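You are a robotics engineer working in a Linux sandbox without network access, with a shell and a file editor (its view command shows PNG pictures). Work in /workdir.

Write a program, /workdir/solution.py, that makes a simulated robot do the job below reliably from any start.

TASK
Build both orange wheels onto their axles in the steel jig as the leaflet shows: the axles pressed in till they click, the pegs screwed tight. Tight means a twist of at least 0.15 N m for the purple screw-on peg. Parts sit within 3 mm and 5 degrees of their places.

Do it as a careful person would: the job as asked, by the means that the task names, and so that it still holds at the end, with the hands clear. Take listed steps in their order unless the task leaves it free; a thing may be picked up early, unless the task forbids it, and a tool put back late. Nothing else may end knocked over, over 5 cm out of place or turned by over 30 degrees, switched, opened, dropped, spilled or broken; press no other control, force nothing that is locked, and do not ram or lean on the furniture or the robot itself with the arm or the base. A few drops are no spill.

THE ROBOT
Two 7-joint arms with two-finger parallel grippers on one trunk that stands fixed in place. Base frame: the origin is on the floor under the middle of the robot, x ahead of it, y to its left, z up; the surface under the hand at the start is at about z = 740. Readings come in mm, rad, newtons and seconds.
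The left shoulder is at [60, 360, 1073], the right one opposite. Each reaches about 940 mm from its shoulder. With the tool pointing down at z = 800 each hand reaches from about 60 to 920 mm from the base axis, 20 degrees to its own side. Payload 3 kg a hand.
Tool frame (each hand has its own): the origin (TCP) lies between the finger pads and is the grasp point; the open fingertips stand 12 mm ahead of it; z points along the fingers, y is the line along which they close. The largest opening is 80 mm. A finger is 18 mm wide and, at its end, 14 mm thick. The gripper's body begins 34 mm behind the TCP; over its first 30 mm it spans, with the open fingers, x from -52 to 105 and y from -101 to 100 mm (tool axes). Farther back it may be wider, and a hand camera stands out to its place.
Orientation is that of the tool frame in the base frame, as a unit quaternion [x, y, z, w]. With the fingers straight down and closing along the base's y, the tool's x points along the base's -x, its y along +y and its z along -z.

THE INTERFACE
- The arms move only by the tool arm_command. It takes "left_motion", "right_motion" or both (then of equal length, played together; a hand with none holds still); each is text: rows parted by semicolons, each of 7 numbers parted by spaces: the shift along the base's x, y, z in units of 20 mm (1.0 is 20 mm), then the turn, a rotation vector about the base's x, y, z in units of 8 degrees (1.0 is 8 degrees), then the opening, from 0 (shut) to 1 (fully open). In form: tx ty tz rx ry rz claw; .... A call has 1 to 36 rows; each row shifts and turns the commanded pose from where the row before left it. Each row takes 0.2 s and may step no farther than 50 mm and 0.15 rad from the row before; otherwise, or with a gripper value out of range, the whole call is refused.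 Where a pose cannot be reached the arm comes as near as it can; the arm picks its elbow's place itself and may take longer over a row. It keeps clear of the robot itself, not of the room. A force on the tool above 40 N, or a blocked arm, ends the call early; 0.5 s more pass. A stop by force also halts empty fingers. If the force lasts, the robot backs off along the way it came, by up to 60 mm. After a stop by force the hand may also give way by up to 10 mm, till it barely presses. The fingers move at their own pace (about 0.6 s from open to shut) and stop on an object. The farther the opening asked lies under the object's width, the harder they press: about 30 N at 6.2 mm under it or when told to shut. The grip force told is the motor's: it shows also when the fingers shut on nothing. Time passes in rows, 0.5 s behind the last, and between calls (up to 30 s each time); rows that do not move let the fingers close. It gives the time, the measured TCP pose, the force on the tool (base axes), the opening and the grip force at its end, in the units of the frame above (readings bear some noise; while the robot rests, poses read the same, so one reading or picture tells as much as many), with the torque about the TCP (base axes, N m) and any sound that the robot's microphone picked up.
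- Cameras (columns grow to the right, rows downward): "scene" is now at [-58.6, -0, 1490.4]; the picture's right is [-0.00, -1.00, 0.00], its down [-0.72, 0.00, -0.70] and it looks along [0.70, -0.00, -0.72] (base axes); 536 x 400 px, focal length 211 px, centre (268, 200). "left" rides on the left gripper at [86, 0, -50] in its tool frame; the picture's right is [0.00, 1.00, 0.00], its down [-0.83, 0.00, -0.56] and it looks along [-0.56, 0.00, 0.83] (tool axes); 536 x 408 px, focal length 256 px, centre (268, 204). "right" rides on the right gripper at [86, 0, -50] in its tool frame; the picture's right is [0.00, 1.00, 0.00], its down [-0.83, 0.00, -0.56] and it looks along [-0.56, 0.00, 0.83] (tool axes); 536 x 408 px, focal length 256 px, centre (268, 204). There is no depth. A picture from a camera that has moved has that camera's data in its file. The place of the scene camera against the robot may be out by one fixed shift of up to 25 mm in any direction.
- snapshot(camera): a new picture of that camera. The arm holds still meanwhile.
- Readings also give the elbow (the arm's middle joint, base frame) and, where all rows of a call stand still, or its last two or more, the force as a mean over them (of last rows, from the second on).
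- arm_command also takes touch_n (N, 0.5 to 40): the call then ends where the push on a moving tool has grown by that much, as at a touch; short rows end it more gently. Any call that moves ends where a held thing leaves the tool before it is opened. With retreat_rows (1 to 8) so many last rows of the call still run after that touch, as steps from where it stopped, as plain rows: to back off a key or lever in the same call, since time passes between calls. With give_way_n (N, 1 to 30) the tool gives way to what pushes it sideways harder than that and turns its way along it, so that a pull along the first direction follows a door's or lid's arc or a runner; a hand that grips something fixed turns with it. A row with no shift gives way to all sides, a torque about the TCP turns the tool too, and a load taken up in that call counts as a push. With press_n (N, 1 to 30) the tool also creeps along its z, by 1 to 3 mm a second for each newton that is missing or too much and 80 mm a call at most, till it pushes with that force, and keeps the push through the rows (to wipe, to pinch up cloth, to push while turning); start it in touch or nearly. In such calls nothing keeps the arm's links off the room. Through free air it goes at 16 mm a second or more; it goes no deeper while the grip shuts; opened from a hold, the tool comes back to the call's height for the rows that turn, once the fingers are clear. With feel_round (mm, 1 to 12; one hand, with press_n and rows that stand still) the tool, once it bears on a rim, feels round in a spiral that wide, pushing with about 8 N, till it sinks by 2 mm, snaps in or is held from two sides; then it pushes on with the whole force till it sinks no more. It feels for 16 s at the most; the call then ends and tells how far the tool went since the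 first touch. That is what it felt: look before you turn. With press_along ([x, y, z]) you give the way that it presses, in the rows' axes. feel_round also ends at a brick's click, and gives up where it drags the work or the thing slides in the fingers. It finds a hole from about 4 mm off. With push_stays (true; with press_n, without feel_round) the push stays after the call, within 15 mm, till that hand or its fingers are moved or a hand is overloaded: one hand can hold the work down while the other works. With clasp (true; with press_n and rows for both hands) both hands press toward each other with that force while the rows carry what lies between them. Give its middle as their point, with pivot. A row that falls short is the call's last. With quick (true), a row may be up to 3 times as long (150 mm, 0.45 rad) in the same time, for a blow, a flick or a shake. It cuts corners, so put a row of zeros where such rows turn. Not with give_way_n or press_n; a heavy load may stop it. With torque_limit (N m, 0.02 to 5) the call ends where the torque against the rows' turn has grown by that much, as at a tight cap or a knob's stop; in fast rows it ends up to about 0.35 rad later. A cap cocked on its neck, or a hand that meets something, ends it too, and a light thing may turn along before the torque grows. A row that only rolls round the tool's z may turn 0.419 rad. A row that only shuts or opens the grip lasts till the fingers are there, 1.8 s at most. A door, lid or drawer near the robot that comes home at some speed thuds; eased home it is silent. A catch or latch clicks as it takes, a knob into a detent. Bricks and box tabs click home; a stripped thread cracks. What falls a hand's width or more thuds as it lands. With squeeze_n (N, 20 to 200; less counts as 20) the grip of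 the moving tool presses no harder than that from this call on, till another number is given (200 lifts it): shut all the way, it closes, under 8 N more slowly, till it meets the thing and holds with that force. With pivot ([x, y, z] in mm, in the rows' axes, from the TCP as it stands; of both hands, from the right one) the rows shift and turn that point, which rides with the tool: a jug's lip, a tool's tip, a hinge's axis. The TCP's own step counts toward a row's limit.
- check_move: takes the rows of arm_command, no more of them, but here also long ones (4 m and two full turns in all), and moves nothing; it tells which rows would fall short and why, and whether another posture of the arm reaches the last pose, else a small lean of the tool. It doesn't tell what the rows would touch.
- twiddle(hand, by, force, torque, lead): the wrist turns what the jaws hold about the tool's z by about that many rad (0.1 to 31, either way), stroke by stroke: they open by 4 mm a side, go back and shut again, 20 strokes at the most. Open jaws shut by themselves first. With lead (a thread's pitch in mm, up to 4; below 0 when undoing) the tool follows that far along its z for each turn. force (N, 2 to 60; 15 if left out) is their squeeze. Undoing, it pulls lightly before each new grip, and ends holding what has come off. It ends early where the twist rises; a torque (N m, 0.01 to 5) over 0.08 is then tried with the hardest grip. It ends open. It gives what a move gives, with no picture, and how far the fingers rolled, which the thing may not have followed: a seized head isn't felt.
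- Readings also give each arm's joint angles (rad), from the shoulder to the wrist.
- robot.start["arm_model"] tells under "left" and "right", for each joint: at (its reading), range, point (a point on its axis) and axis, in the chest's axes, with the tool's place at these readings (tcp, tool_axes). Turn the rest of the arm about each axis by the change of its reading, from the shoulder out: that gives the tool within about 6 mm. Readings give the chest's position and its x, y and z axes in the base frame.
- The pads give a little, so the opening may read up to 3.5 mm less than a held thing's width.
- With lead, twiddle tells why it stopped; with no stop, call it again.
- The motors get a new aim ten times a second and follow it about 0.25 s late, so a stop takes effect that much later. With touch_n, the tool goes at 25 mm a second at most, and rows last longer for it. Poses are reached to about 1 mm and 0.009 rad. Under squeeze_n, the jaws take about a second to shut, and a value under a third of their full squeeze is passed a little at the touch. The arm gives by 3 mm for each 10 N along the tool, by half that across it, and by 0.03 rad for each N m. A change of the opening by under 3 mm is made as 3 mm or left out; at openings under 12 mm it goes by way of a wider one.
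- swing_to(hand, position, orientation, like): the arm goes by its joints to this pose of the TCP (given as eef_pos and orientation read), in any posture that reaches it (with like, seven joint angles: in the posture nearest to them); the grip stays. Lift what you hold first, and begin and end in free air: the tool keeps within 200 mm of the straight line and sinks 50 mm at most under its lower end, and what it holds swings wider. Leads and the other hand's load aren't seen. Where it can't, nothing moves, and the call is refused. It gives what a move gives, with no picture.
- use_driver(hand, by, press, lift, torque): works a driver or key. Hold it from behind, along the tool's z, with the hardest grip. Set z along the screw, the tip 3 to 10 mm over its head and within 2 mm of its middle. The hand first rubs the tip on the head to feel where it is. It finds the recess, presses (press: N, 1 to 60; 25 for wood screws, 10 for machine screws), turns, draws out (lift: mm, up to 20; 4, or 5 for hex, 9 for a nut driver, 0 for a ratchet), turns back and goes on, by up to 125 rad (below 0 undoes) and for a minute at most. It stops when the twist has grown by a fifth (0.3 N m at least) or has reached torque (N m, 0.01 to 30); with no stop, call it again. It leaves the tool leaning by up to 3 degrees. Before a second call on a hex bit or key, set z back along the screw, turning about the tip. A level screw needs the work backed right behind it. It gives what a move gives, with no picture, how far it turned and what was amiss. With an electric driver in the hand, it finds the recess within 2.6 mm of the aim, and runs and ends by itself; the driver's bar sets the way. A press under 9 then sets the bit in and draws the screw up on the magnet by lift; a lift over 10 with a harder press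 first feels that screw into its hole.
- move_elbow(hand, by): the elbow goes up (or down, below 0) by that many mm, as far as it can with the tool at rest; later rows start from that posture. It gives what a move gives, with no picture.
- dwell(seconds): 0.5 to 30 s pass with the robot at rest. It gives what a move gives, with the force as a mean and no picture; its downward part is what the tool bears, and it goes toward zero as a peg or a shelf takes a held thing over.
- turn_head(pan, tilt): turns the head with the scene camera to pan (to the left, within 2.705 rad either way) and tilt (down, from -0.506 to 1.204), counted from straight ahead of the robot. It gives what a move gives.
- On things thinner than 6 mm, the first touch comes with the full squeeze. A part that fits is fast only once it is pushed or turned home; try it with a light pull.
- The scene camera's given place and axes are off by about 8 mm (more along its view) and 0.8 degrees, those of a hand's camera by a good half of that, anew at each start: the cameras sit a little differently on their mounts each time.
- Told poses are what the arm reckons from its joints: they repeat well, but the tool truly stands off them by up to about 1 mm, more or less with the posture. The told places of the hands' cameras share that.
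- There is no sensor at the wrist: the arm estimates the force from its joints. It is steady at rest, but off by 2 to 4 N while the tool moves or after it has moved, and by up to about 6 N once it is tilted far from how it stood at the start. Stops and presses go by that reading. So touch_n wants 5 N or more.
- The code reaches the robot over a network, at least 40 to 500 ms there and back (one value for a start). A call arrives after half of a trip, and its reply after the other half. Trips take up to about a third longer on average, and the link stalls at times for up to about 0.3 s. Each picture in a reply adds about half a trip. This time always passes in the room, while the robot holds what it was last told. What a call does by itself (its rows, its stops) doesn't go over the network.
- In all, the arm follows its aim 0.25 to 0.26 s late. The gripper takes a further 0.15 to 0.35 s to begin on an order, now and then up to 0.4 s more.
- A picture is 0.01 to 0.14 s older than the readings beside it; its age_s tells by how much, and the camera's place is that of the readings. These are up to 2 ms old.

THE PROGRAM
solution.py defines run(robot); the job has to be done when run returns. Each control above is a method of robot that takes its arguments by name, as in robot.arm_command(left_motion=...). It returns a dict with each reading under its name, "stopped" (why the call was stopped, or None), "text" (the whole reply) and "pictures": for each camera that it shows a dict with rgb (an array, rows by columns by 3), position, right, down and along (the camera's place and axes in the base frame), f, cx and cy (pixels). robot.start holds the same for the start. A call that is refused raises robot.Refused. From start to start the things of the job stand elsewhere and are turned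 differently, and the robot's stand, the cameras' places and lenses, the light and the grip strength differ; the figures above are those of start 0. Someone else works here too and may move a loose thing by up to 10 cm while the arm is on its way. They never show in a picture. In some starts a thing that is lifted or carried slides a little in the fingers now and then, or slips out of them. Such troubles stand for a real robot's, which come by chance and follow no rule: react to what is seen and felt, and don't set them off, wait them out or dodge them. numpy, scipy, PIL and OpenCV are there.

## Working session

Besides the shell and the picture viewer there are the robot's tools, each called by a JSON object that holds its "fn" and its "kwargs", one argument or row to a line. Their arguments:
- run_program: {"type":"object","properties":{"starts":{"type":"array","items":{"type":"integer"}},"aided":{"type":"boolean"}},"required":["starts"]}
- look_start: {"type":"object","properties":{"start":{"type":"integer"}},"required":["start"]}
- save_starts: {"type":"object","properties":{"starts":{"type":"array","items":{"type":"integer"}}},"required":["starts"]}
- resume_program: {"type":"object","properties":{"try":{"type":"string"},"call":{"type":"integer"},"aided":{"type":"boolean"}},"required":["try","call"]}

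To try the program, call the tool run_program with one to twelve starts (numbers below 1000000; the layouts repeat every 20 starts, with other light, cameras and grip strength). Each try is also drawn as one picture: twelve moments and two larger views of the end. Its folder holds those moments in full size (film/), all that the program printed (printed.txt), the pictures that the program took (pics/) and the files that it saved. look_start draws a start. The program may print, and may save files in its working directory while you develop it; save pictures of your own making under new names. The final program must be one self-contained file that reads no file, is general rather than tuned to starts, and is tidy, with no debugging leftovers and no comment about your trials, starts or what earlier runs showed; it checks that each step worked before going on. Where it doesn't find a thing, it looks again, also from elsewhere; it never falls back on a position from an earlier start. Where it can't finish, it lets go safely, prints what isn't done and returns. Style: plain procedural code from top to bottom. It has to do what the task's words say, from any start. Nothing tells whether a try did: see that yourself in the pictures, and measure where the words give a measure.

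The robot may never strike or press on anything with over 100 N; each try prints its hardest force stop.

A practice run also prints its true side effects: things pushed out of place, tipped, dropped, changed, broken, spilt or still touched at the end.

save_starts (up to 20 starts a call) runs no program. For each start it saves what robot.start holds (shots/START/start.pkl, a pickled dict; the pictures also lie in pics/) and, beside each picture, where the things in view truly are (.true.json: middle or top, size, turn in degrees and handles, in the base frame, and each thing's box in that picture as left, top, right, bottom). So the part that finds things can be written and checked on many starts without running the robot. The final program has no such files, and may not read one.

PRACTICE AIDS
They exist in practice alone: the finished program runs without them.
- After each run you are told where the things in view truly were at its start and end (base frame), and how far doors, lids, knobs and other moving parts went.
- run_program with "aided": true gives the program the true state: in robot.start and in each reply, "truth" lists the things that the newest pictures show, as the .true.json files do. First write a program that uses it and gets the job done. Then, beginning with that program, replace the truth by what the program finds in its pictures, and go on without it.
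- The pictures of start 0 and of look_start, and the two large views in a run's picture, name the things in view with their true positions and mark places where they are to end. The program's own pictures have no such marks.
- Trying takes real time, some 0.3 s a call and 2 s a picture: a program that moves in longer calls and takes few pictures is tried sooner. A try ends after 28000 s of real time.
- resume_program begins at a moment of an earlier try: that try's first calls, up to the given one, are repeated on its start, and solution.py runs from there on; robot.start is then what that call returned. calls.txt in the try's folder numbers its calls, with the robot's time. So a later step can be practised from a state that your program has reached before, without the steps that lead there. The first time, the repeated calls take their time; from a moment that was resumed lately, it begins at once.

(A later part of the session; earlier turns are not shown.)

```bash
cd /workdir/dev && sed -n 1,520p main.py
```

```text
"""Builds both wheels onto their axles in the jig, step by step as the leaflet shows.

The hand cameras find the kit. Each axle is pressed into the socket of its colour till it clicks, and
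takes a spacer, a bearing, the core tube, the wheel, a bearing and a spacer; then its peg is screwed tight.

Lengths are in mm and angles in rad, in the base frame unless said otherwise.
"""
import contextlib
import itertools

import cv2
import numpy as np
from scipy.optimize import least_squares
from scipy.spatial.transform import Rotation as Rot

X, Y, Z = np.eye(3)
DEG = np.pi / 180
RANDOM = np.random.default_rng(0)

# ---------------------------------------------------------------------------------------------
# The robot
# ---------------------------------------------------------------------------------------------
SIDE = {"left": 1, "right": -1}
SHOULDER = np.array([60., 360., 1073.])
WRIST = 207             # behind the TCP
WRIST_OFFSET = 88       # of the forearm's end from the tool's axis
UPPER_ARM, FOREARM = 327, 393
FOREARM_CRANK = 12 * DEG
FOLDED, REACH = 260, 693        # least and most from the shoulder to the forearm's end
EASY_RANGE = (.55, .9, .55, .99, .65, .97)      # the share of each joint's range that is taken to be safe
TABLE = 740             # roughly; it is measured later
FINGERTIP = 12          # ahead of the TCP
PALM = 29               # how far behind the TCP the tip of an axle may come
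# The hand as boxes (x, |y|, z from and to, in tool axes). The first two move with the opening.
HAND = np.array([
    [-9, 0, -6, 9, 15, 12],             # pads
    [-10, 8, -34, 10, 30, -8],          # fingers
    [-35, 0, -110, 35, 101, -34],       # palm
    [-52, 0, -80, 105, 32, -34],        # camera and its bracket
    [-70, 0, -300, 70, 70, -120],       # wrist
    [9, 0, -34, 38, 8, -16],            # what the camera has to see through
], float)

# ---------------------------------------------------------------------------------------------
# The kit
# ---------------------------------------------------------------------------------------------
BOARD_THICK, PLATE_THICK = 12, 12
JIG = [(40, 130, PLATE_THICK), (51, 30, 8), (20, 141, 8)]       # plate and cleats: half width, half length, height
SOCKET_DEPTH, HEAD_THICK, HUB_PROUD = 7, 8, 4.2
THREAD_PITCH, THREAD_LEAD_IN = 1.25, 3.5
TWIST = .3              # N m, well over what counts as tight

# Every part is a body of revolution about its middle; its axis points up once it is built in.
#   size:  radius and half height
#   grip:  width between the pads, and how far under the part's top the TCP goes
#   body:  cylinders as they look (radius, foot, top, cue);  tyre: radii of a torus
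#   rings: circles on the faces (radius, height, cue), seen from above if their height is over 0
#   map:   the map of a view that tells the part from what is round it; the cue of an edge
#          is 1 where that map is higher inside the edge, and -1 where it is higher outside
#   sure:  the likeness from which on the part counts as seen;  sunk: the same in its holder
KINDS = {
    "silver axle": dict(size=(6.5, 30.5), grip=(8, 26), map="grey", sure=.37, sunk=.15, rings=[],
                        body=[(3.8, 17, 30, 1), (3.79, -22.5, 17, .4), (6.3, -30.5, -22.5, .2)]),
    "black axle": dict(size=(6.5, 36.5), grip=(8, 26), map="dark", sure=.55, sunk=.45, rings=[],
                       body=[(3.8, -28.5, 35, 1), (6.4, -36.5, -28.5, 1)]),
    "gold spacer": dict(size=(8, 4.5), grip=(16, 1), map="gold", sure=.65, body=[(7.7, -4.1, 5, 1)],
                        rings=[(4.1, 4.3, 0), (4.1, -3.9, 0)]),
    "red spacer": dict(size=(8, 7.5), grip=(16, 6), map="red", sure=.65, body=[(7.7, -7.1, 8, 1)],
                       rings=[(4.1, 7.3, 0), (4.1, -6.9, 0)]),
    "bearing": dict(size=(11, 3.5), grip=(22, -1), map="blue", sure=.6, body=[(10.8, -3.3, 3.3, 0)],
                    rings=[(9.2, 3.45, 1), (6.05, 3.45, -1), (9.2, -3.45, 1), (6.05, -3.45, -1)]),
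    "core tube": dict(size=(6, 5), grip=(12, 2), map="shine", sure=.65, body=[(5.85, -5.2, 5.2, 0)],
                      rings=[(4.1, 4.6, -1), (4.1, -4.6, -1)]),
    "wheel": dict(size=(55, 12), grip=(31, HUB_PROUD - FINGERTIP), map="orange", sure=.65, body=[],
                  tyre=(43, 11.3), rings=[(39.3, 11.8, -1), (39.3, -11.8, -1)]),
    "peg": dict(size=(17.5, 23), grip=(35, 14), map="purple", sure=.65, body=[(17.2, -23, 23, 1)],
                rings=[(13.2, 22.5, 0), (4.5, -23, 0)]),
    "silver socket": dict(size=(13, 9), map="shine", sure=.55, body=[(12.6, -9, 9, 0)], rings=[(6.8, 8.4, -1)]),
    "black socket": dict(size=(13, 9), map="dark", sure=.7, body=[(12.6, -9, 9, 1)], rings=[(6.8, 8.4, 0)]),
    "holder": dict(size=(13, 8), map="shine", sure=.7, body=[(12.4, -8, 8, 0), (4, 8, 52, 0)],
                   rings=[(7.3, 8, -1)]),
    "pin": dict(size=(8, 7)),
}
# How high over the board a thing's middle is while it waits on its pin or stands in its place.
WAITING = {"wheel": 22, "bearing": 11.5, "gold spacer": 12.5, "red spacer": 15.5, "core tube": 13,
           "holder": 8, "black socket": 21, "silver socket": 21}
# Colours in the plane of log(R/G) and log(B/G), as seen from that of the wood: direction and
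# half width in degrees, and the distances between which they fade in.
HUES = {"red": (10, 24, .3, .8), "purple": (74, 28, .2, .7), "blue": (122, 17, .45, .85),
        "orange": (-42, 24, .2, .6), "gold": (-80, 17, .15, .5)}

# ---------------------------------------------------------------------------------------------
# What is known so far
# ---------------------------------------------------------------------------------------------
NOW = {}        # the robot, its newest readings, how many axles have clicked in, how often it has run into something
ARMS = {}       # for each hand: the pose and opening last commanded, and the part that it holds
MOUNT = {}      # for each hand: how its camera sits, and how wood looks to it
BOARD = {}      # the board's place, axes and extent, points on the jig, and the first views
THINGS = []     # everything found, each with its kind, place and axis


class Trouble(Exception):
    """A step did not go as planned."""


def unit(a):
    return a / np.maximum(np.linalg.norm(a, axis=-1, keepdims=True), 1e-9)


def ramp(x, zero, one):
    return np.clip((x - zero) / (one - zero), 0, 1)


def wrap(angle):
    return (angle + np.pi) % (2 * np.pi) - np.pi


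def heading(yaws):
    return np.c_[np.cos(yaws), np.sin(yaws), 0 * yaws]


def apart(a, b):
    """Level distance."""
    return np.linalg.norm(np.subtract(a, b)[..., :2], axis=-1)


def at_height(place, z):
    return np.r_[place[:2], z]


def swing(a, b):
    """The shortest turn that takes direction a to direction b."""
    return Rot.from_rotvec(unit(np.cross(a, b)) * np.arctan2(np.linalg.norm(np.cross(a, b)), a @ b))


def is_two_sided(kind):
    """Whether a part may go on either way up."""
    return kind != "peg" and "axle" not in kind


def is_plain(kind):
    """Whether a thing has no colour to tell it by."""
    return KINDS[kind]["map"] not in HUES


def under(kind, upright):
    """How far a part reaches under its middle; upright is the upward part of its axis."""
    level = np.sqrt(np.maximum(1 - upright ** 2, 0))
    if kind == "wheel":
        return KINDS[kind]["tyre"][0] * level + KINDS[kind]["size"][1]
    return np.max([r * level - z * upright for r, *ends, _ in KINDS[kind]["body"] for z in ends], axis=0)


def hull(kind, place, axis):
    """Points on the outside of a thing."""
    radius, half = KINDS[kind]["size"]
    angles = np.linspace(0, 2 * np.pi, 6 + int(radius / 2), endpoint=False)
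    disc = np.vstack([np.zeros(3)] + [heading(angles) * r for r in np.arange(radius, 0, -20)])
    points = np.vstack([disc + Z * z for z in np.linspace(-half, half, 2 + int(half / 10))])
    return place + swing(Z, axis * (1 if axis[2] > 0 else -1)).apply(points)


def add_thing(kind, place, axis=Z, loose=False):
    """Notes a thing. It is loose if nothing holds it; missed are places where it was not, hindered are failed grips."""
    THINGS.append(dict(kind=kind, place=place, axis=axis, loose=loose, lost=False, stack=None, home=place,
                       missed=[], hindered=[]))
    return THINGS[-1]


def all_of(kind):
    return [thing for thing in THINGS if thing["kind"] == kind]


# ---------------------------------------------------------------------------------------------
# Pictures
# ---------------------------------------------------------------------------------------------
def blur(image, sigma):
    return cv2.GaussianBlur(image, (0, 0), sigma)


def sample(image, pixels):
    return cv2.remap(image, pixels.astype(np.float32), None, cv2.INTER_LINEAR)


def read_picture(hand, picture, tcp, turn, gap):
    """A view: maps of the colours and edges in a picture, with the pose of the hand that took it."""
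    logs = np.log(blur(picture["rgb"].astype(np.float32), .7) + 12)
    told = Rot.from_matrix(np.array([picture[k] for k in ("right", "down", "along")]).T)
    mount = MOUNT.setdefault(hand, dict(tcp=told.inv().apply(tcp - picture["position"]), turn=np.zeros(3),
                                        wood=np.median(logs[:220, 100:-100], (0, 1))))
    view = dict(hand=hand, tcp=tcp, turn=turn, gap=gap, told=told, f=picture["f"],
                centre=np.array([picture["cx"], picture["cy"]]) - .5)
    logs -= mount["wood"]
    red, blue = logs[..., 0] - logs[..., 1], logs[..., 2] - logs[..., 1]
    hue, strength = np.degrees(np.arctan2(blue, red)), np.hypot(red, blue)
    for name, (middle, width, faint, full) in HUES.items():
        view[name] = ramp(abs(hue - middle), width + 4, width - 4) * ramp(strength, faint, full)
    view["shine"] = 1.5 * logs.mean(2)
    view["dark"] = ramp(logs.max(2), -.2, -1.)
    view["grey"] = np.tanh(2.5 * ramp(blue - red, .08, .6))
    view["grey"] *= 1 - np.maximum.reduce([view["blue"], view["purple"], view["dark"]])
    view["odd"] = ramp(abs(view["shine"] - blur(view["shine"], 5)), .15, .45)
    across, down = cv2.Scharr(logs, -1, 1, 0) / 32, cv2.Scharr(logs, -1, 0, 1) / 32
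    slope = np.sqrt((across ** 2 + down ** 2).sum(2) + .04 ** 2)
    view["edge"] = np.dstack([(across ** 2 - down ** 2).sum(2), 2 * (across * down).sum(2)])
    view["edge"] /= (slope * (slope + .15))[..., None]
    place_camera(view)
    return view


def place_camera(view):
    """Puts a view's camera where its mount says, and masks the fingers and the picture's border."""
    mount = MOUNT[view["hand"]]
    view["axes"] = (view["told"] * Rot.from_rotvec(mount["turn"])).as_matrix()
    view["eye"] = view["tcp"] - view["axes"] @ mount["tcp"]
    view["free"] = np.pad(np.ones_like(view["dark"][3:-3, 3:-3]), 3)
    for profile in ([(-1, 11), (15, 11), (-1, -7), (15, -7)], [(8, -6), (17, -6), (21, -27), (33, -27)]):
        for side in (1, -1):
            corners = [(x, side * (view["gap"] / 2 + y), z) for x in (-9, 9) for y, z in profile]
            blot(view["free"], project(view, view["tcp"] + view["turn"].apply(corners)))


def blot(image, pixels):
    cv2.fillConvexPoly(image, cv2.convexHull(np.clip(pixels, -2000, 2000).astype(np.int32)), 0)


def project(view, points):
    seen = (points - view["eye"]) @ view["axes"]
    return seen[..., :2] / np.maximum(seen[..., 2:], 1) * view["f"] + view["centre"]


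def cast(view, pixels, height):
    """Where the rays of these pixels come down to that height."""
    rays = np.c_[(pixels - view["centre"]) / view["f"], np.ones(len(pixels))] @ view["axes"].T
    return view["eye"] + rays * (height - view["eye"][2]) / np.minimum(rays[:, 2:], -.01)


def outline(view, kind, places, axes):
    """For each pose of a part: pixels on its edges and on its axis, outward normals, what shows, and the cues."""
    shape = KINDS[kind]
    height = ((view["eye"] - places) * axes).sum(1, keepdims=True)
    front = view["eye"] - places - height * axes
    far = np.linalg.norm(front, axis=1, keepdims=True) + 1e-9
    frames = np.stack([front / far, np.cross(axes, front / far), axes], 1)
    angles = np.linspace(0, 2 * np.pi, 48 if kind == "wheel" else 24, endpoint=False)
    curves = []

    def pixels(r, angle, z):
        local = np.stack(np.broadcast_arrays(r * np.cos(angle), r * np.sin(angle), z), -1)
        return project(view, places[:, None] + local @ frames)

    def add(points, along, inside, shows, cue):
        normals = along[..., ::-1] * (1, -1)
        normals *= np.sign((normals * (points - inside)).sum(-1, keepdims=True))
        shows, cue, _ = np.broadcast_arrays(shows, cue, points[..., 0])
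        curves.append((*np.broadcast_arrays(points, inside), normals, shows, cue))

    def add_circle(r, z, shows, cue):
        points = pixels(r, angles, z)
        add(points, (np.roll(points, -1, 1) - np.roll(points, 1, 1)) / 2, points.mean(1, keepdims=True), shows, cue)

    for r, foot, top, cue in shape["body"]:
        near = far * np.cos(angles) > r
        for z, facing in ((foot, height < foot), (top, height > top)):
            if sum(z in ends and wide >= r for wide, *ends, _ in shape["body"]) == 1:
                add_circle(r, z, near | facing, (near ^ facing) * cue)
        levels = np.linspace(foot, top, 2 * int(np.clip(2 * (top - foot) / r, 4, 16)) + 1)[1::2]
        for angle in np.arccos(np.minimum(r / far, 1)) * [[[1]], [[-1]]]:
            points = pixels(r, angle, levels)
            add(points, np.gradient(points, axis=1), pixels(0, angle, levels), far > r, cue)
    for r, z, cue in shape["rings"]:
        add_circle(r, z, (height - z) * z > 0, cue)
    if kind == "wheel":
        r, thick = shape["tyre"]
        out, up = far * np.cos(angles) - r, abs(height)
        graze = np.arctan2(up, out) - np.arccos(np.minimum(thick / np.hypot(out, up), 1))
        add_circle(r + thick * np.cos(graze), thick * np.sin(graze) * np.sign(height), True, 1)
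    return [np.concatenate(column, 1) for column in zip(*curves)]


def likeness(views, kind, places, axes=Z):
    """How well the views bear out a part at each of these poses: 0 not at all, over 1 very well."""
    places, axes = np.broadcast_arrays(np.atleast_2d(places), axes)
    if len(places) > 300:
        return np.concatenate([likeness(views, kind, places[k:k + 300], axes[k:k + 300])
                               for k in range(0, len(places), 300)])
    total, seen = np.zeros((2, len(places)))
    for view in views:
        some = (abs(project(view, places) - view["centre"]) < view["centre"] + 10).all(1)
        if not some.any():
            continue
        points, middles, normals, shows, cues = outline(view, kind, places[some], axes[some])
        length = np.linalg.norm(normals, axis=-1) * shows + 1e-9
        weight = length * sample(view["free"], points)
        normals = unit(normals)
        nx, ny = normals[..., 0], normals[..., 1]
        edge = sample(view["edge"], points)
        edge = edge[..., 0] * (nx * nx - ny * ny) + edge[..., 1] * 2 * nx * ny
        image = view[KINDS[kind]["map"]]
        if kind == "silver axle":       # it is grey along its crest only
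            beside = [sample(image, middles + k * (points - middles)) for k in (1.4, -1.4)]
            step = sample(image, middles) - np.maximum(*beside)
        else:
            steps = [sample(image, points - k * normals) - sample(image, points + k * normals) for k in (1, 2)]
            step = np.tanh(sum(steps) / 2)
        total[some] += (edge * weight).sum(1) / length.sum(1)
        total[some] += (step * weight * cues).sum(1) / ((length * abs(cues)).sum(1) + 1)
        seen[some] += weight.sum(1) / length.sum(1)
    return total / np.maximum(seen, .6 * min(len(views), 3 if "axle" in kind else 2))


def climb(score, seeds, spread, count=64, rounds=9):
    """Random search for the highest score, from the best of the seeds on. Gives the point and its score."""
    best = np.atleast_2d(seeds).astype(float)
    best = best[np.argsort(-score(best))[:3]]
    middle, shape = best[0], np.diag(spread).astype(float)
    for k in range(rounds):
        tried = np.vstack([best, middle + RANDOM.normal(size=(count * (1 if k else 3), len(middle))) @ shape.T])
        scores = score(tried)
        elite = tried[np.argsort(-scores)[:count // 8]]
        best, middle = elite[:3], elite.mean(0)
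        shape = np.linalg.cholesky(np.cov(elite.T) + .15 * shape @ shape.T + 1e-12 * np.eye(len(middle)))
    return best[0], scores.max()


# ---------------------------------------------------------------------------------------------
# Finding things in views
# ---------------------------------------------------------------------------------------------
def may_stand(kind, places):
    """Where a thing may be: not in a known one, and if it is plain, among the others."""
    free, among = np.ones(len(places), bool), np.full(len(places), not is_plain(kind))
    for thing in THINGS:
        free &= apart(places, thing["place"]) > KINDS[thing["kind"]]["size"][0] + 3
        among |= (apart(places, thing["place"]) < 160) & (not thing["loose"])
    return free & among


def spot(views, kind, height, most):
    """The places of upright things with their middle at that height, the likeliest first."""
    radius, sure = KINDS[kind]["size"][0], KINDS[kind]["sure"]
    pitch = 1.2 + radius / 25
    seeds = []
    for view in views:
        hint = blur(view[KINDS[kind]["map"].replace("shine", "odd")], radius * .7) * view["free"]
        places = cast(view, np.argwhere(hint[::2, ::2] > .08)[:, ::-1] * 2., height)
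        seeds.append(places[apart(places, view["eye"]) < 1.9 * (view["eye"][2] - height)])
    seeds = np.unique(np.round(np.vstack(seeds) / pitch), axis=0) * (pitch, pitch, 0) + Z * height
    seeds = seeds[may_stand(kind, seeds)]
    scores, found = likeness(views, kind, seeds), []
    while len(found) < most + 2 and scores.max(initial=0) > sure / 2:
        found.append(fit_level(views, kind, seeds[scores.argmax()], pitch / 2))
        scores[apart(seeds, seeds[scores.argmax()]) < 2 * radius + 5] = 0
    return [place for place, score in sorted(found, key=lambda f: -f[1]) if score > sure][:most]


def fit_level(views, kind, place, spread):
    """The best place at the same height for an upright thing, and its likeness there."""
    seeds = RANDOM.normal(size=(int(10 + 60 * spread ** 2), 2)) * spread
    offset, score = climb(lambda xy: likeness(views, kind, place + xy @ [X, Y]), seeds, (.7, .7), 32, 6)
    return place + offset @ [X, Y], score


def fit_pose(views, kind, places, axes):
    """The best pose of a part that rests anyhow, from these guesses on: place, axis and likeness."""
    floors = BOARD["place"][2] + np.array([-BOARD_THICK, 0, PLATE_THICK])

    def score(poses):
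        upright = unit(poses[:, 3:])[:, 2]
        foot = poses[:, 2] - under(kind, upright)
        square = np.exp(-(np.sin(2 * np.arccos(np.clip(upright, -1, 1))) / .15) ** 2)
        resting = np.exp(-(abs(foot[:, None] - floors).min(1) / 1.5) ** 2)
        return (likeness(views, kind, poses[:, :3], unit(poses[:, 3:])) + .04 * (square + resting - 2)
                - ramp(foot - floors[1 * (overhang(poses[:, :3]).max(1) < -25)], -2, -20))

    pose, best = climb(score, np.c_[places, axes], (1.5, 1.5, 1.5, .07, .07, .07), 96, 12)
    place, axis = pose[:3], unit(pose[3:])
    if score(np.r_[place, -axis][None])[0] > best + 1e-6 or (is_two_sided(kind) and axis[2] < 0):
        axis = -axis
    return place, Z if axis[2] > np.cos(4 * DEG) and kind != "wheel" else axis, best


def blobs(view, part):
    """Pixels where something like that part shows, and where nothing known explains it."""
    kind, board = part["kind"], BOARD["place"][2]
    hint = view[KINDS[kind]["map"]]
    ground = cast(view, np.indices(hint.shape)[::-1].reshape(2, -1).T, board).reshape(hint.shape + (3,))
    if is_plain(kind):                  # then whatever the first views did not show will do
        before = min(BOARD["views"], key=lambda old: np.linalg.norm(old["eye"] - view["eye"]))
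        hint = np.max([view[name] - sample(cv2.dilate(before[name], np.ones((5, 5))), project(before, ground))
                       for name in ("grey", "odd", "dark")], axis=0, initial=0)
    hint = hint * view["free"] * (apart(ground, view["eye"]) < 1.9 * (view["eye"][2] - board))
    spared = "holder" if "axle" in kind else None
    for thing in THINGS:
        if thing is not part and (thing["kind"] == kind or (is_plain(kind) and thing["kind"] != spared)):
            blot(hint, project(view, hull(thing["kind"], np.zeros(3), thing["axis"]) * 1.2 + thing["place"]))
    wide = KINDS[kind]["size"][0] * view["f"] / (view["eye"][2] - board)
    hint = blur(hint, .7 * wide)
    peaks = np.argwhere((hint > .04) & (hint == cv2.dilate(hint, np.ones((2 * int(wide) + 9,) * 2))))
    return sorted(peaks[:, ::-1], key=lambda p: -hint[p[1], p[0]])[:4]


def find_loose(views, part):
    """The likeliest pose of a part anywhere in the newest of the views: place, axis and likeness."""
    kind = part["kind"]
    count = 8000 if "axle" in kind else 2000
    radius, half = KINDS[kind]["size"]
    best = (part["place"], part["axis"], 0)
    tilts = [0, 30, 90] if is_two_sided(kind) else [0, 20, 75, 90, 105]
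    tilts = {"wheel": [0, 15], "peg": [0, 90, 180]}.get(kind, tilts)
    ruled_out = part["missed"] + [thing["place"] for thing in all_of(kind) if thing is not part]
    for pixel, tilt in itertools.product(blobs(views[-1], part), tilts):
        tilt = (tilt + RANDOM.normal(size=(count, 1)) * (10 if tilt % 90 else 2)) * DEG
        axes = np.sin(tilt) * heading(RANDOM.uniform(0, 2 * np.pi, count)) + np.cos(tilt) * Z
        floors = RANDOM.choice([-BOARD_THICK, 0, 0, PLATE_THICK] * 6 + [*range(2, 20, 2), *range(16, 75, 7)], count)
        heights = BOARD["place"][2] + floors + under(kind, axes[:, 2])
        shown = axes * RANDOM.uniform(-1, 1, (count, 1)) * max(0, half - radius)
        places = cast(views[-1], pixel[None], heights[:, None] + shown[:, 2:]) - shown
        places += RANDOM.normal(size=(count, 2)) @ [X, Y] * (1 + radius / 7)
        found = fit_pose(views, kind, places, axes)
        if found[2] > best[2] and all(np.linalg.norm(found[0] - place) > 1.5 * radius for place in ruled_out):
            best = found
    return best


def find_pads(views):
    """Sets where a hand's camera sits, from the dark finger pads in its views."""
    # Edges of a pad (y counts from its face): from, to, and a step from the dark side to the light one.
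    edges = np.array([[(8.1, 9.5, -5.7), (8.1, 9.5, 10), (0, .5, 0)],
                      [(-8.1, 8.05, -5.7), (8.1, 8.05, -5.7), (0, .6, 0)],
                      [(8.1, 1, 10), (8.1, 9.5, 10), (0, 0, .6)],
                      [(-8.1, 1, -5.7), (-8.1, 8, -5.7), (0, 0, -.5)]])
    along = np.linspace(.08, .92, 8)[:, None, None]

    def shade(view, tcps, side, step):
        points = edges[:, 0] * (1 - along) + edges[:, 1] * along + step * edges[:, 2] + Y * view["gap"] / 2
        seen = tcps[:, None] + view["turn"].apply(points.reshape(-1, 3) * (1, side, 1)) @ view["axes"]
        return sample(view["shine"], seen[..., :2] / seen[..., 2:] * view["f"] + view["centre"])

    def contrast(tcps, step):
        return sum(np.tanh((shade(view, tcps, side, step) - shade(view, tcps, side, -step)) / 2).mean(1)
                   for view in views for side in (1, -1))

    mount = MOUNT[views[0]["hand"]]
    seeds = np.vstack([mount["tcp"], mount["tcp"] + RANDOM.normal(size=(12000, 3)) * (5, 5, 10)])
    rough, _ = climb(lambda tcps: contrast(tcps, 3), seeds, (1, 1, 2))
    mount["tcp"], _ = climb(lambda tcps: contrast(tcps, 1), rough, (.7, .7, 1.5), 96, 12)
    for view in views:
        place_camera(view)


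def calibrate(views, board):
    """Turns a hand's camera till its views agree on where the coloured parts are. Gives the board's height."""
    mount = MOUNT[views[0]["hand"]]
    find_pads(views)
    marks = [(view, kind, place, project(view, place[None])) for view in views
             for kind in ("bearing", "gold spacer", "red spacer", "wheel")
             for place in spot([view], kind, board + WAITING[kind], 2)]
    same = np.array([[a[1] == b[1] and apart(a[2], b[2]) < 20 for b in marks] for a in marks], float)
    if same.sum() < len(marks) + 8:
        raise Trouble("too few parts show to set the camera by")

    def misfit(x):
        mount["turn"] = x[:3]
        for view in views:
            place_camera(view)
        places = np.vstack([cast(view, pixel, x[3] + WAITING[kind]) for view, kind, _, pixel in marks])
        far = np.linalg.norm(places - [mark[0]["eye"] for mark in marks], axis=1, keepdims=True)
        scatter = (places - same @ places / same.sum(1, keepdims=True)) * 180 / far
        return np.r_[scatter.ravel(), x[:3] * 25, (x[3] - board) / 20]

    best = least_squares(misfit, np.r_[mount["turn"], board], loss="soft_l1", f_scale=.3, x_scale=(.01, .01, .01, 1)).x
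    misfit(best)
    return best[3]


# ---------------------------------------------------------------------------------------------
# Moving
# ---------------------------------------------------------------------------------------------
def reading(hand, name):
    return np.array(NOW["readings"][f"{hand}_{name}"], float)


def pose_of(hand):
    return reading(hand, "eef_pos"), Rot.from_quat(reading(hand, "orientation"))


def note(reply):
    """Keeps the readings of a reply. Gives why the call was stopped, or an empty text."""
    NOW["readings"] = reply
    heard, stopped = str(reply.get("heard")), reply["stopped"] or ""
    NOW["clicks"] += ("snap" in heard or "click" in heard) - ("pop" in heard)
    NOW["knocks"] += "passed its limit" in stopped or "blocked" in stopped
    return stopped


def look(hand):
    picture = NOW["robot"].snapshot(camera=hand)["pictures"][hand]
    return read_picture(hand, picture, *pose_of(hand), reading(hand, "finger_gap"))


def pointing(yaw, lean=0):
    """Fingers down, turned by yaw about the vertical; the hand leans to its camera's side."""
    return Rot.from_euler("yz", (np.pi - lean, yaw))


def outward(hand, place):
    """The direction from the shoulder to a place, as a yaw."""
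    return np.arctan2(place[1] - SHOULDER[1] * SIDE[hand], place[0] - SHOULDER[0])


def unfold(hand, place, turn):
    """A pose as seven numbers: place, tilt as a rotation vector, and yaw within the range of the wrist."""
    tilt = swing(-Z, turn.apply(Z))
    closing = (tilt.inv() * turn).apply(Y)
    middle = outward(hand, place) - SIDE[hand] * 45 * DEG
    return np.r_[place, tilt.as_rotvec(), middle + wrap(np.arctan2(-closing[0], closing[1]) - middle)]


def move(hand, poses, step=45, rest=0, **guard):
    """Goes through poses (place, turn, opening). Gives why it was stopped, or an empty text."""
```

```bash
cd /workdir/dev && sed -n 520,940p main.py
```

```text
    """Goes through poses (place, turn, opening). Gives why it was stopped, or an empty text."""
    arm, rows, length = ARMS[hand], [], 0
    for place, turn, gap in poses:
        start, end = unfold(hand, arm["place"], arm["turn"]), unfold(hand, place, turn)
        offset, tilt, yaw = np.split(end - start, [3, 6])
        count = int(max(np.linalg.norm(offset) / step, (np.linalg.norm(tilt) + abs(yaw[0])) / .14)) + 1
        way = np.linspace(start, end, count + 1)
        turns = Rot.from_rotvec(way[:, 3:6]) * Rot.from_rotvec(way[:, 6:] * Z) * pointing(0)
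        spins = (turns[1:] * turns[:-1].inv()).as_rotvec()
        rows += [np.r_[offset / count / 20, spin / (8 * DEG), gap / 80] for spin in spins]
        length += np.linalg.norm(offset)
        arm.update(place=np.array(place, float), turn=turn, gap=gap, parked=False)
    rows += [np.r_[np.zeros(6), arm["gap"] / 80]] * rest
    for k in range(0, len(rows), 36):
        text = "; ".join(" ".join(f"{value:.5f}" for value in row) for row in rows[k:k + 36])
        stopped = note(NOW["robot"].arm_command(**{f"{hand}_motion": text}, **guard))
        if stopped:
            break
    if stopped or "press_n" in guard:
        forget_aim(hand)
    elif length > 10 and not guard:
        correct_aim(hand)
    if arm["load"] and ("left the tool" in stopped or reading(hand, "finger_gap") < 3):
        arm["load"]["part"].update(place=arm["place"], lost=True)
        arm["load"] = None
        raise Trouble("it slipped out of the fingers")
    return stopped


def forget_aim(hand):
    """After a stop or a press, only the measured pose tells what is commanded."""
    place, turn = pose_of(hand)
    ARMS[hand].update(place=place, turn=turn, trust=0)


def correct_aim(hand):
    """Rows count from the commanded pose, so each free move is used to know that one better."""
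    arm = ARMS[hand]
    place, turn = pose_of(hand)
    askew = (turn * arm["turn"].inv()).as_rotvec()
    arm["short"] = max(np.linalg.norm(place - arm["place"]), 80 * np.linalg.norm(askew)) - (0 if arm["trust"] else 12)
    arm["trust"] = 1 if arm["short"] > 3 else min(arm["trust"] + 1, 10)
    arm["place"] = arm["place"] + (place - arm["place"]) / arm["trust"]
    arm["turn"] = Rot.from_rotvec(askew / arm["trust"]) * arm["turn"]


def shift(hand, by, **how):
    arm = ARMS[hand]
    return move(hand, [(arm["place"] + by, arm["turn"], arm["gap"])], **how)


def set_jaws(hand, gap):
    ARMS[hand]["gap"] = gap
    shift(hand, 0)


def press(hand, force, **how):
    """Pushes straight down, then takes the push off again."""
    move(hand, [], rest=2 if how else 5, press_n=force, press_along=[0, 0, -1], **how)
    shift(hand, Z * (0 if how else .4 * force))
    forget_aim(hand)


def boxes(gap):
    """The boxes of the hand at that opening."""
    spread = np.zeros_like(HAND)
    spread[:2, [1, 4]] = gap / 2
    return HAND + spread


def corners(gap):
    """The corners of the hand's solid boxes, eight for each, in tool axes."""
    return np.array([(box[x], side * box[4], box[z]) for box in boxes(gap)[:-1]
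                     for x in (0, 3) for side in (1, -1) for z in (2, 5)])


def obstacles(part=None, stack=None):
    """Points on all known things but that part and what belongs to that stack."""
    things = [thing for thing in THINGS if thing is not part and not thing["lost"]]
    return np.vstack([BOARD.get("jig", np.zeros(3))] + [hull(thing["kind"], thing["place"], thing["axis"])
                     for thing in things if stack is None or thing["stack"] is not stack])


def round_about(part, over=0):
    """Points on what is near a part and higher than that; also under it, for the hand comes straight down."""
    points, board = obstacles(part), BOARD["place"][2]
    points = points[(apart(points, part["place"]) < 220) & (points[:, 2] > board + over)]
    points = np.vstack([points - Z * down for down in (0, 25, 50)])
    return np.vstack([np.zeros(3), points[points[:, 2] > board]])


def clearances(place, turn, gap, points):
    """How near each box of the hand comes to the points."""
    local = turn.inv().apply(points - place).T
    local[1] = abs(local[1])
    low, high = np.split(boxes(gap)[..., None], 2, axis=1)
    return np.maximum(low - local, local - high).max(1).min(1)


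def is_clear(place, turn, gap, part):
    """Whether the hand gets down to a pose by a part without touching any of the tall things."""
    return clearances(place, turn, gap, round_about(part, 25))[:-1].min() > 3


def unwind(hand):
    """If the joints have wandered far from their middle, lifts the hand and swings back to the first posture."""
    robot = NOW["robot"]
    low, high = np.array(robot.start["arm_model"][hand]["range"]).T
    used = abs(2 * reading(hand, "joint angles") - low - high) / (high - low)
    if (used[:6] > EASY_RANGE).any():
        shift(hand, Z * max(0, TABLE + 260 - ARMS[hand]["place"][2]))
        place, turn, joints = (robot.start[f"{hand}_{name}"] for name in ("eef_pos", "orientation", "joint angles"))
        with contextlib.suppress(robot.Refused):
            note(robot.swing_to(hand=hand, position=place, orientation=turn, like=joints))
            forget_aim(hand)


def travel(hand, place, turn, gap=None, rest=2):
    """Goes up, across over everything on the way, and down to a pose."""
    arm, load = ARMS[hand], ARMS[hand]["load"]
    gap = arm["gap"] if gap is None else gap
    points = obstacles(load and load["part"])
    outside = corners(gap)
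    if load:
        outside = np.vstack([outside, hull(load["part"]["kind"], load["place"], load["axis"])])
    for margin in (15, 60):
        unwind(hand)
        way = np.linspace(arm["place"], place, 20)
        tops = points[apart(points[:, None], way).min(1) < 125, 2]
        hang = max(-posture.apply(outside)[:, 2].min() for posture in (arm["turn"], turn))
        height = max(arm["place"][2], place[2], tops.max(initial=TABLE + 50) + hang + margin)
        poses = [(at_height(arm["place"], height), arm["turn"], arm["gap"]), (at_height(place, height), turn, gap),
                 (place, turn, gap)]
        stopped = move(hand, poses, 35 if load else 45, rest)
        if not stopped and arm["short"] < 6:
            return
        if "blocked" in stopped:
            break
    raise Trouble("the arm does not get there")


def park(hand):
    if not ARMS[hand]["parked"]:
        travel(hand, *by_board(hand, -170, 320, 170), rest=1)
        ARMS[hand]["parked"] = True


def make_room(hand):
    """Takes the other hand out of this one's way."""
    park("left" if hand == "right" else "right")


def by_board(hand, ahead, aside, up, yaw=0, lean=0):
    """A pose given from midway between the wheels, mirrored for the right hand; angles in degrees."""
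    return (BOARD["place"] + np.array([ahead, aside * SIDE[hand], up]) @ BOARD["axes"],
            pointing(BOARD["yaw"] + yaw * DEG * SIDE[hand], lean * DEG))


def hand_for(place):
    return "left" if (place - BOARD["place"]) @ BOARD["axes"][1] > 0 else "right"


def overhang(points):
    """How far points lie beyond the board's far, left, near and right edge."""
    local = ((points - BOARD["place"]) @ BOARD["axes"].T)[..., :2]
    return np.concatenate([local - BOARD["high"], BOARD["low"] - local], -1)


def strain(hand, place, turn):
    """How hard a pose is on the arm: by its reach, and by the bend and the twist of the wrist."""
    fingers = turn.apply(Z)
    arm = place - WRIST * fingers - SHOULDER * (1, SIDE[hand], 1)
    arm -= WRIST_OFFSET * unit(arm - fingers * (arm @ fingers))
    stretch = np.linalg.norm(arm)
    spread = np.arccos(min(1, (FOREARM ** 2 + stretch ** 2 - UPPER_ARM ** 2) / (2 * FOREARM * stretch)))
    pitch = np.arcsin(arm[2] / stretch) - spread - FOREARM_CRANK
    bend = fingers @ (unit(arm * (1, 1, 0)) * np.sin(pitch) - Z * np.cos(pitch)) / DEG
    twist = (unfold(hand, place, turn)[6] - outward(hand, place)) / DEG
    return (10 * max(0, stretch - REACH) + 2 * max(0, FOLDED - stretch) + 3 * max(0, 8 - bend)
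            + abs(twist) / 15 + 10 * max(0, abs(twist + 45 * SIDE[hand]) - 148))


def awkwardness(hand, place, turn, gap, points):
    """What speaks against a pose: the strain on the arm, and nearness to things and to what is not known."""
    cost = strain(hand, place, turn) + 5 * max(0, 8 - clearances(place, turn, gap, points).min())

    # Only over the board and on the robot's side of it is the room known to be free.
    body, wrist = place + turn.apply(corners(gap)[16:]), place - WRIST * turn.apply(Z)
    beyond = overhang(body)
    over = body[:, 2] - BOARD["place"][2] + BOARD_THICK * (beyond.min(0).max() > 0)
    cost += 10 * max(0, 4 - over.min()) + max(0, overhang(wrist)[[0, 1, 3]].max())
    return cost + .25 * max(0, (beyond[:, [0, 1, 3]].max(1) - np.minimum(.7 * over, 110)).max())


# ---------------------------------------------------------------------------------------------
# Looking round
# ---------------------------------------------------------------------------------------------
# Poses to look from, as by_board takes them. The further ones are for what the first do not show.
FIRST_LOOKS = [(-270, 230, 240, 0, -15), (-150, 270, 190), (-90, 60, 150, -10), (-100, 250, 135, -50),
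               (-90, 300, 140, 40)]
FURTHER_LOOKS = [(-130, 0, 260), (-20, 150, 200, 0, 10), (-50, 400, 230), (-220, 400, 200, 30),
                 (-260, 30, 170, -40, -15), (-150, 200, 160, 70), (-30, 300, 300, -20, 10)]


def find_board():
    """Finds the board by the two wheels on it, from high up."""
    wheels = []
    for ahead, aside in ((540, 230), (660, 300), (460, 380)):
        for hand in SIDE:
            travel(hand, np.array([ahead, aside * SIDE[hand], TABLE + 350.]), pointing(0), 80)
            view = look(hand)
            find_pads([view])
            wheels += spot([view], "wheel", TABLE + BOARD_THICK + WAITING["wheel"], 2)
        wheels.sort(key=lambda place: place[1])
        if wheels and apart(wheels[0], wheels[-1]) > 200:
            left = unit(wheels[-1] - wheels[0])
            BOARD.update(place=at_height((wheels[0] + wheels[-1]) / 2, TABLE + BOARD_THICK),
                         axes=np.array([np.cross(left, Z), left, Z]), yaw=np.arctan2(-left[0], left[1]),
                         low=np.zeros(2), high=np.zeros(2))
            return
    raise Trouble("the wheels are not to be seen")


def look_from(hand, where):
    """A view from that pose, or from as near to it as the arm gets."""
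    make_room(hand)
    with contextlib.suppress(Trouble):
        travel(hand, *by_board(hand, *where), 80)
    return look(hand)


def take_stock():
    """Sets both cameras, and finds all parts and the jig."""
    views, heights = [], []
    for hand in SIDE:
        own = [look_from(hand, where) for where in FIRST_LOOKS]
        heights.append(calibrate(own, calibrate(own, BOARD["place"][2])))
        views += own
    BOARD.update(place=at_height(BOARD["place"], np.mean(heights)), views=views)

    further = [(hand, where) for where in FURTHER_LOOKS for hand in SIDE]
    for kind, count in (("wheel", 2), ("bearing", 4), ("gold spacer", 2), ("red spacer", 2), ("peg", 2),
                        ("black socket", 1), ("holder", 2), ("silver socket", 1), ("core tube", 2)):
        add_found(views, kind, count)
        while len(all_of(kind)) < count:
            if not further:
                raise Trouble(f"a {kind} is not to be seen")
            views.append(look_from(*further.pop(0)))
            add_found(views, kind, count)

    for thing in THINGS[:]:
        if "grip" in KINDS[thing["kind"]] and not thing["loose"]:
            add_thing("pin", at_height(thing["place"], BOARD["place"][2] + KINDS["pin"]["size"][1]))
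    between = (all_of("silver socket")[0]["place"] + all_of("black socket")[0]["place"]) / 2
    grid = [(x, y, top) for wide, long, top in JIG
            for x in np.linspace(-wide, wide, wide // 5) for y in np.linspace(-long, long, long // 5)]
    BOARD["jig"] = at_height(between, BOARD["place"][2]) + grid @ BOARD["axes"]

    def standing(kind, holder):
        return at_height(holder["place"], BOARD["place"][2] + KINDS[kind]["size"][1])

    holders = all_of("holder")
    holders.sort(key=lambda holder: likeness(views, "black axle", standing("black axle", holder))[0])
    for kind, holder in zip(("silver axle", "black axle"), holders):
        add_thing(kind, standing(kind, holder))


def add_found(views, kind, count):
    """Adds the things of a kind that show in the views, up to that many in all. The board reaches round them."""
    if kind in WAITING:
        for place in spot(views, kind, BOARD["place"][2] + WAITING[kind], count - len(all_of(kind))):
            add_thing(kind, place)
            local = (BOARD["axes"] @ (place - BOARD["place"]))[:2]
            BOARD.update(low=np.minimum(BOARD["low"], local - 55), high=np.maximum(BOARD["high"], local + 55))
        return
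    for view in views * count:
        if len(all_of(kind)) < count:
            part = add_thing(kind, np.zeros(3), loose=True)
            others = [other for other in views if other is not view and other["hand"] == view["hand"]]
            part["place"], part["axis"], score = find_loose(others + [view], part)
            if score < KINDS[kind]["sure"]:
                THINGS.pop()


def seek(part):
    """Looks for a part that is not where it was, from the nearest places first."""
    kind, sure, views = part["kind"], KINDS[part["kind"]]["sure"], []
    looks = [(hand, where) for where in FIRST_LOOKS + FURTHER_LOOKS for hand in SIDE]
    detour = 300 if is_plain(kind) else 150
    looks.sort(key=lambda one: apart(by_board(one[0], *one[1])[0], part["place"]) + detour * (one[1] in FURTHER_LOOKS))
    rests = [(part["home"], 1)]
    if "axle" in kind:                  # it may have landed on the rim of its holder
        rests.append((part["home"] + Z * 2 * KINDS["holder"]["size"][1], 5))
    for hand, where in looks:
        views = views[-2:] + [look_from(hand, where)]
        if is_plain(kind) and len(views) < 3:
            continue
        back, at_home = max((fit_level(views, kind, *rest) for rest in rests), key=lambda found: found[1])
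        at_home *= all(apart(back, place) > 5 for place in part["missed"])
        place, axis, score = max(find_loose(views, part), (back, Z, at_home), key=lambda found: found[2])
        if "axle" in kind and at_home > max(KINDS[kind]["sunk"], score - .3):
            part.update(place=back, axis=Z, loose=False, lost=False)
            return
        if score > sure * (1.4 if len(views) < 2 else 1.15):
            part.update(place=place, axis=axis, loose=True, lost=False)
            return
    raise Trouble(f"the {kind} is not to be seen")


def bare_places(hand):
    """The places in front of the board where the table shows barest."""
    places, points = [], obstacles(ARMS[hand]["load"]["part"])
    for ahead, aside in itertools.product((-90, -125), (60, 130, 200, 270)):
        place = by_board(hand, BOARD["low"][0] + ahead, aside, -BOARD_THICK)[0]
        patch = place + np.moveaxis(np.mgrid[-60:61:3, -60:61:3], 0, -1) @ [X, Y]
        bare = max(sample(view["free"] * (1 - view["odd"]), project(view, patch)).mean() for view in BOARD["views"])
        if apart(points, place).min() > 80:
            places.append((place, bare))
    enough = min(.97, max((bare for _, bare in places), default=0))
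    return [place for place, bare in places if bare >= enough]


# ---------------------------------------------------------------------------------------------
# Picking up and setting down
# ---------------------------------------------------------------------------------------------
def is_upright(part):
    return part["axis"][2] > .7


def opening(kind):
    return KINDS[kind]["grip"][0] + (5 if kind == "wheel" else 12)


def grip_pose(part, yaw, lean, higher):
    """The pose that grips a part across its axis, as deep as what it rests on allows."""
    kind, axis = part["kind"], part["axis"]
    along = KINDS[kind]["size"][1] - KINDS[kind]["grip"][1] + higher
    closing = pointing(yaw).apply(Y)
    if abs(axis[2]) > .7:
        up = axis * np.sign(axis[2])
        closing, place = unit(closing - up * (closing @ up)), part["place"] + up * along
    else:
        up, across = Z, unit(np.cross(axis, Z))
        closing = across if across @ closing > 0 else -across
        place = part["place"] + axis * (0 if is_two_sided(kind) else along + 3)
    fingers = Rot.from_rotvec(-lean * closing).apply(-up)
    if kind == "wheel":
        floor = place @ up - FINGERTIP
    elif part["loose"]:
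        floor = part["place"] @ up - under(kind, axis @ up) + .8
    else:
        floor = BOARD["place"][2] + 2.5
    place = place + up * max(0, floor + FINGERTIP * np.cos(lean) + HAND[0, 3] * abs(np.sin(lean)) - place @ up)
    return place, Rot.from_matrix(np.c_[np.cross(closing, fingers), closing, fingers])


def plan_grip(hand, part, stack):
    """The best grip (yaw, lean and height) and what speaks against it. A lying part is taken so as to stand it up."""
    kind, points = part["kind"], round_about(part)
    leans = np.array([0, 4, 8, 12, 16, 20, 24, -8, -16, -24, -32, -40]) * DEG
    goal = stack["place"] + Z * 35
    onward = {lean: abs(lean) / DEG + awkwardness(hand, goal, pointing(outward(hand, goal) + np.pi * (lean < 0), lean),
                                                 0, np.zeros((1, 3))) for lean in leans}

    def cost(grip):
        place, turn = grip_pose(part, *grip)
        held = turn.inv().apply(part["axis"])
        slants = np.arctan2([held[0], -held[0]], [-held[2], held[2]])[:1 + is_two_sided(kind)] / DEG
        later = onward[grip[1]] if is_upright(part) else (abs(slants) + 35 * (slants < 0)).min() / 2
        tried = sum(max(0, 40 - (turn * other.inv()).magnitude() / DEG) for other in part["hindered"])
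        return awkwardness(hand, place, turn, opening(kind), points) + later + tried + grip[2] / 2

    yaws = outward(hand, part["place"]) + np.arange(0, 360, 15) * DEG
    grip = min(itertools.product(yaws, leans, (0, 6, 12) if "axle" in kind else (0,)), key=cost)
    return grip, cost(grip)


def choose_hand(part, stack):
    """The hand on the part's side; near the middle, the one that gets the better grip."""
    hands = {hand_for(part["place"] + aside * part["loose"] * BOARD["axes"][1]) for aside in (-130, 130)}
    return hands.pop() if len(hands) == 1 else min(SIDE, key=lambda hand: plan_grip(hand, part, stack)[1])


def locate(views, part):
    """Corrects a part's pose from near views. Tells whether it is about where it was thought to be."""
    kind, axis = part["kind"], Z
    if part["loose"]:
        spread = RANDOM.normal(size=(2, 1200, 3)) * np.linspace(0, 1, 1200)[:, None]
        place, axis, score = fit_pose(views, kind, part["place"] + 5 * spread[0], part["axis"] + .15 * spread[1])
    elif part["place"][2] > part["home"][2] + 1:        # an axle on the rim of its holder
        return True
    else:
        kind = "holder" if "axle" in kind else kind
        place, score = fit_level(views, kind, at_height(part["place"], BOARD["place"][2] + WAITING[kind]), 2.5)
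        place = at_height(place, part["place"][2])
    turned = np.cross(axis, part["axis"]) if is_two_sided(kind) else axis - part["axis"]
    near = np.linalg.norm(place - part["place"]) + 20 * np.linalg.norm(turned) < 8
    if score < KINDS[kind]["sure"]:
        (place, axis, score), near = find_loose(views, part), False
        part.update(loose=True, lost=is_plain(kind) or score < 1.15 * KINDS[kind]["sure"])
    if part["lost"]:
        part.update(missed=part["missed"] + [part["place"]], hindered=[])
        raise Trouble("it is not where it was")
    part.update(place=place, axis=axis)
    return near


def come_down(hand, part, place, turn, gap):
    """Lowers the hand toward a part. By a loose one, where anything may stand, it feels its way."""
    guard = dict(touch_n=10) if part["loose"] else {}
    if move(hand, [(place, turn, gap)], 25, 2, **guard):
        raise Trouble("something is in the way of the hand")


def look_closely(hand, part, place, turn):
    """Views of a part from over the pose that is to grip it; a loose one is seen from two sides."""
    twist = unfold(hand, place, turn)[6] - outward(hand, place) + SIDE[hand] * 45 * DEG
    aslant = turn * Rot.from_rotvec(Z * np.sign(twist) * 60 * DEG)
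    views = []
    for up, posture, gap in [(90, aslant, 70)] * part["loose"] + [(55, turn, 47)]:
        while not is_clear(place + Z * up, posture, gap, part):
```

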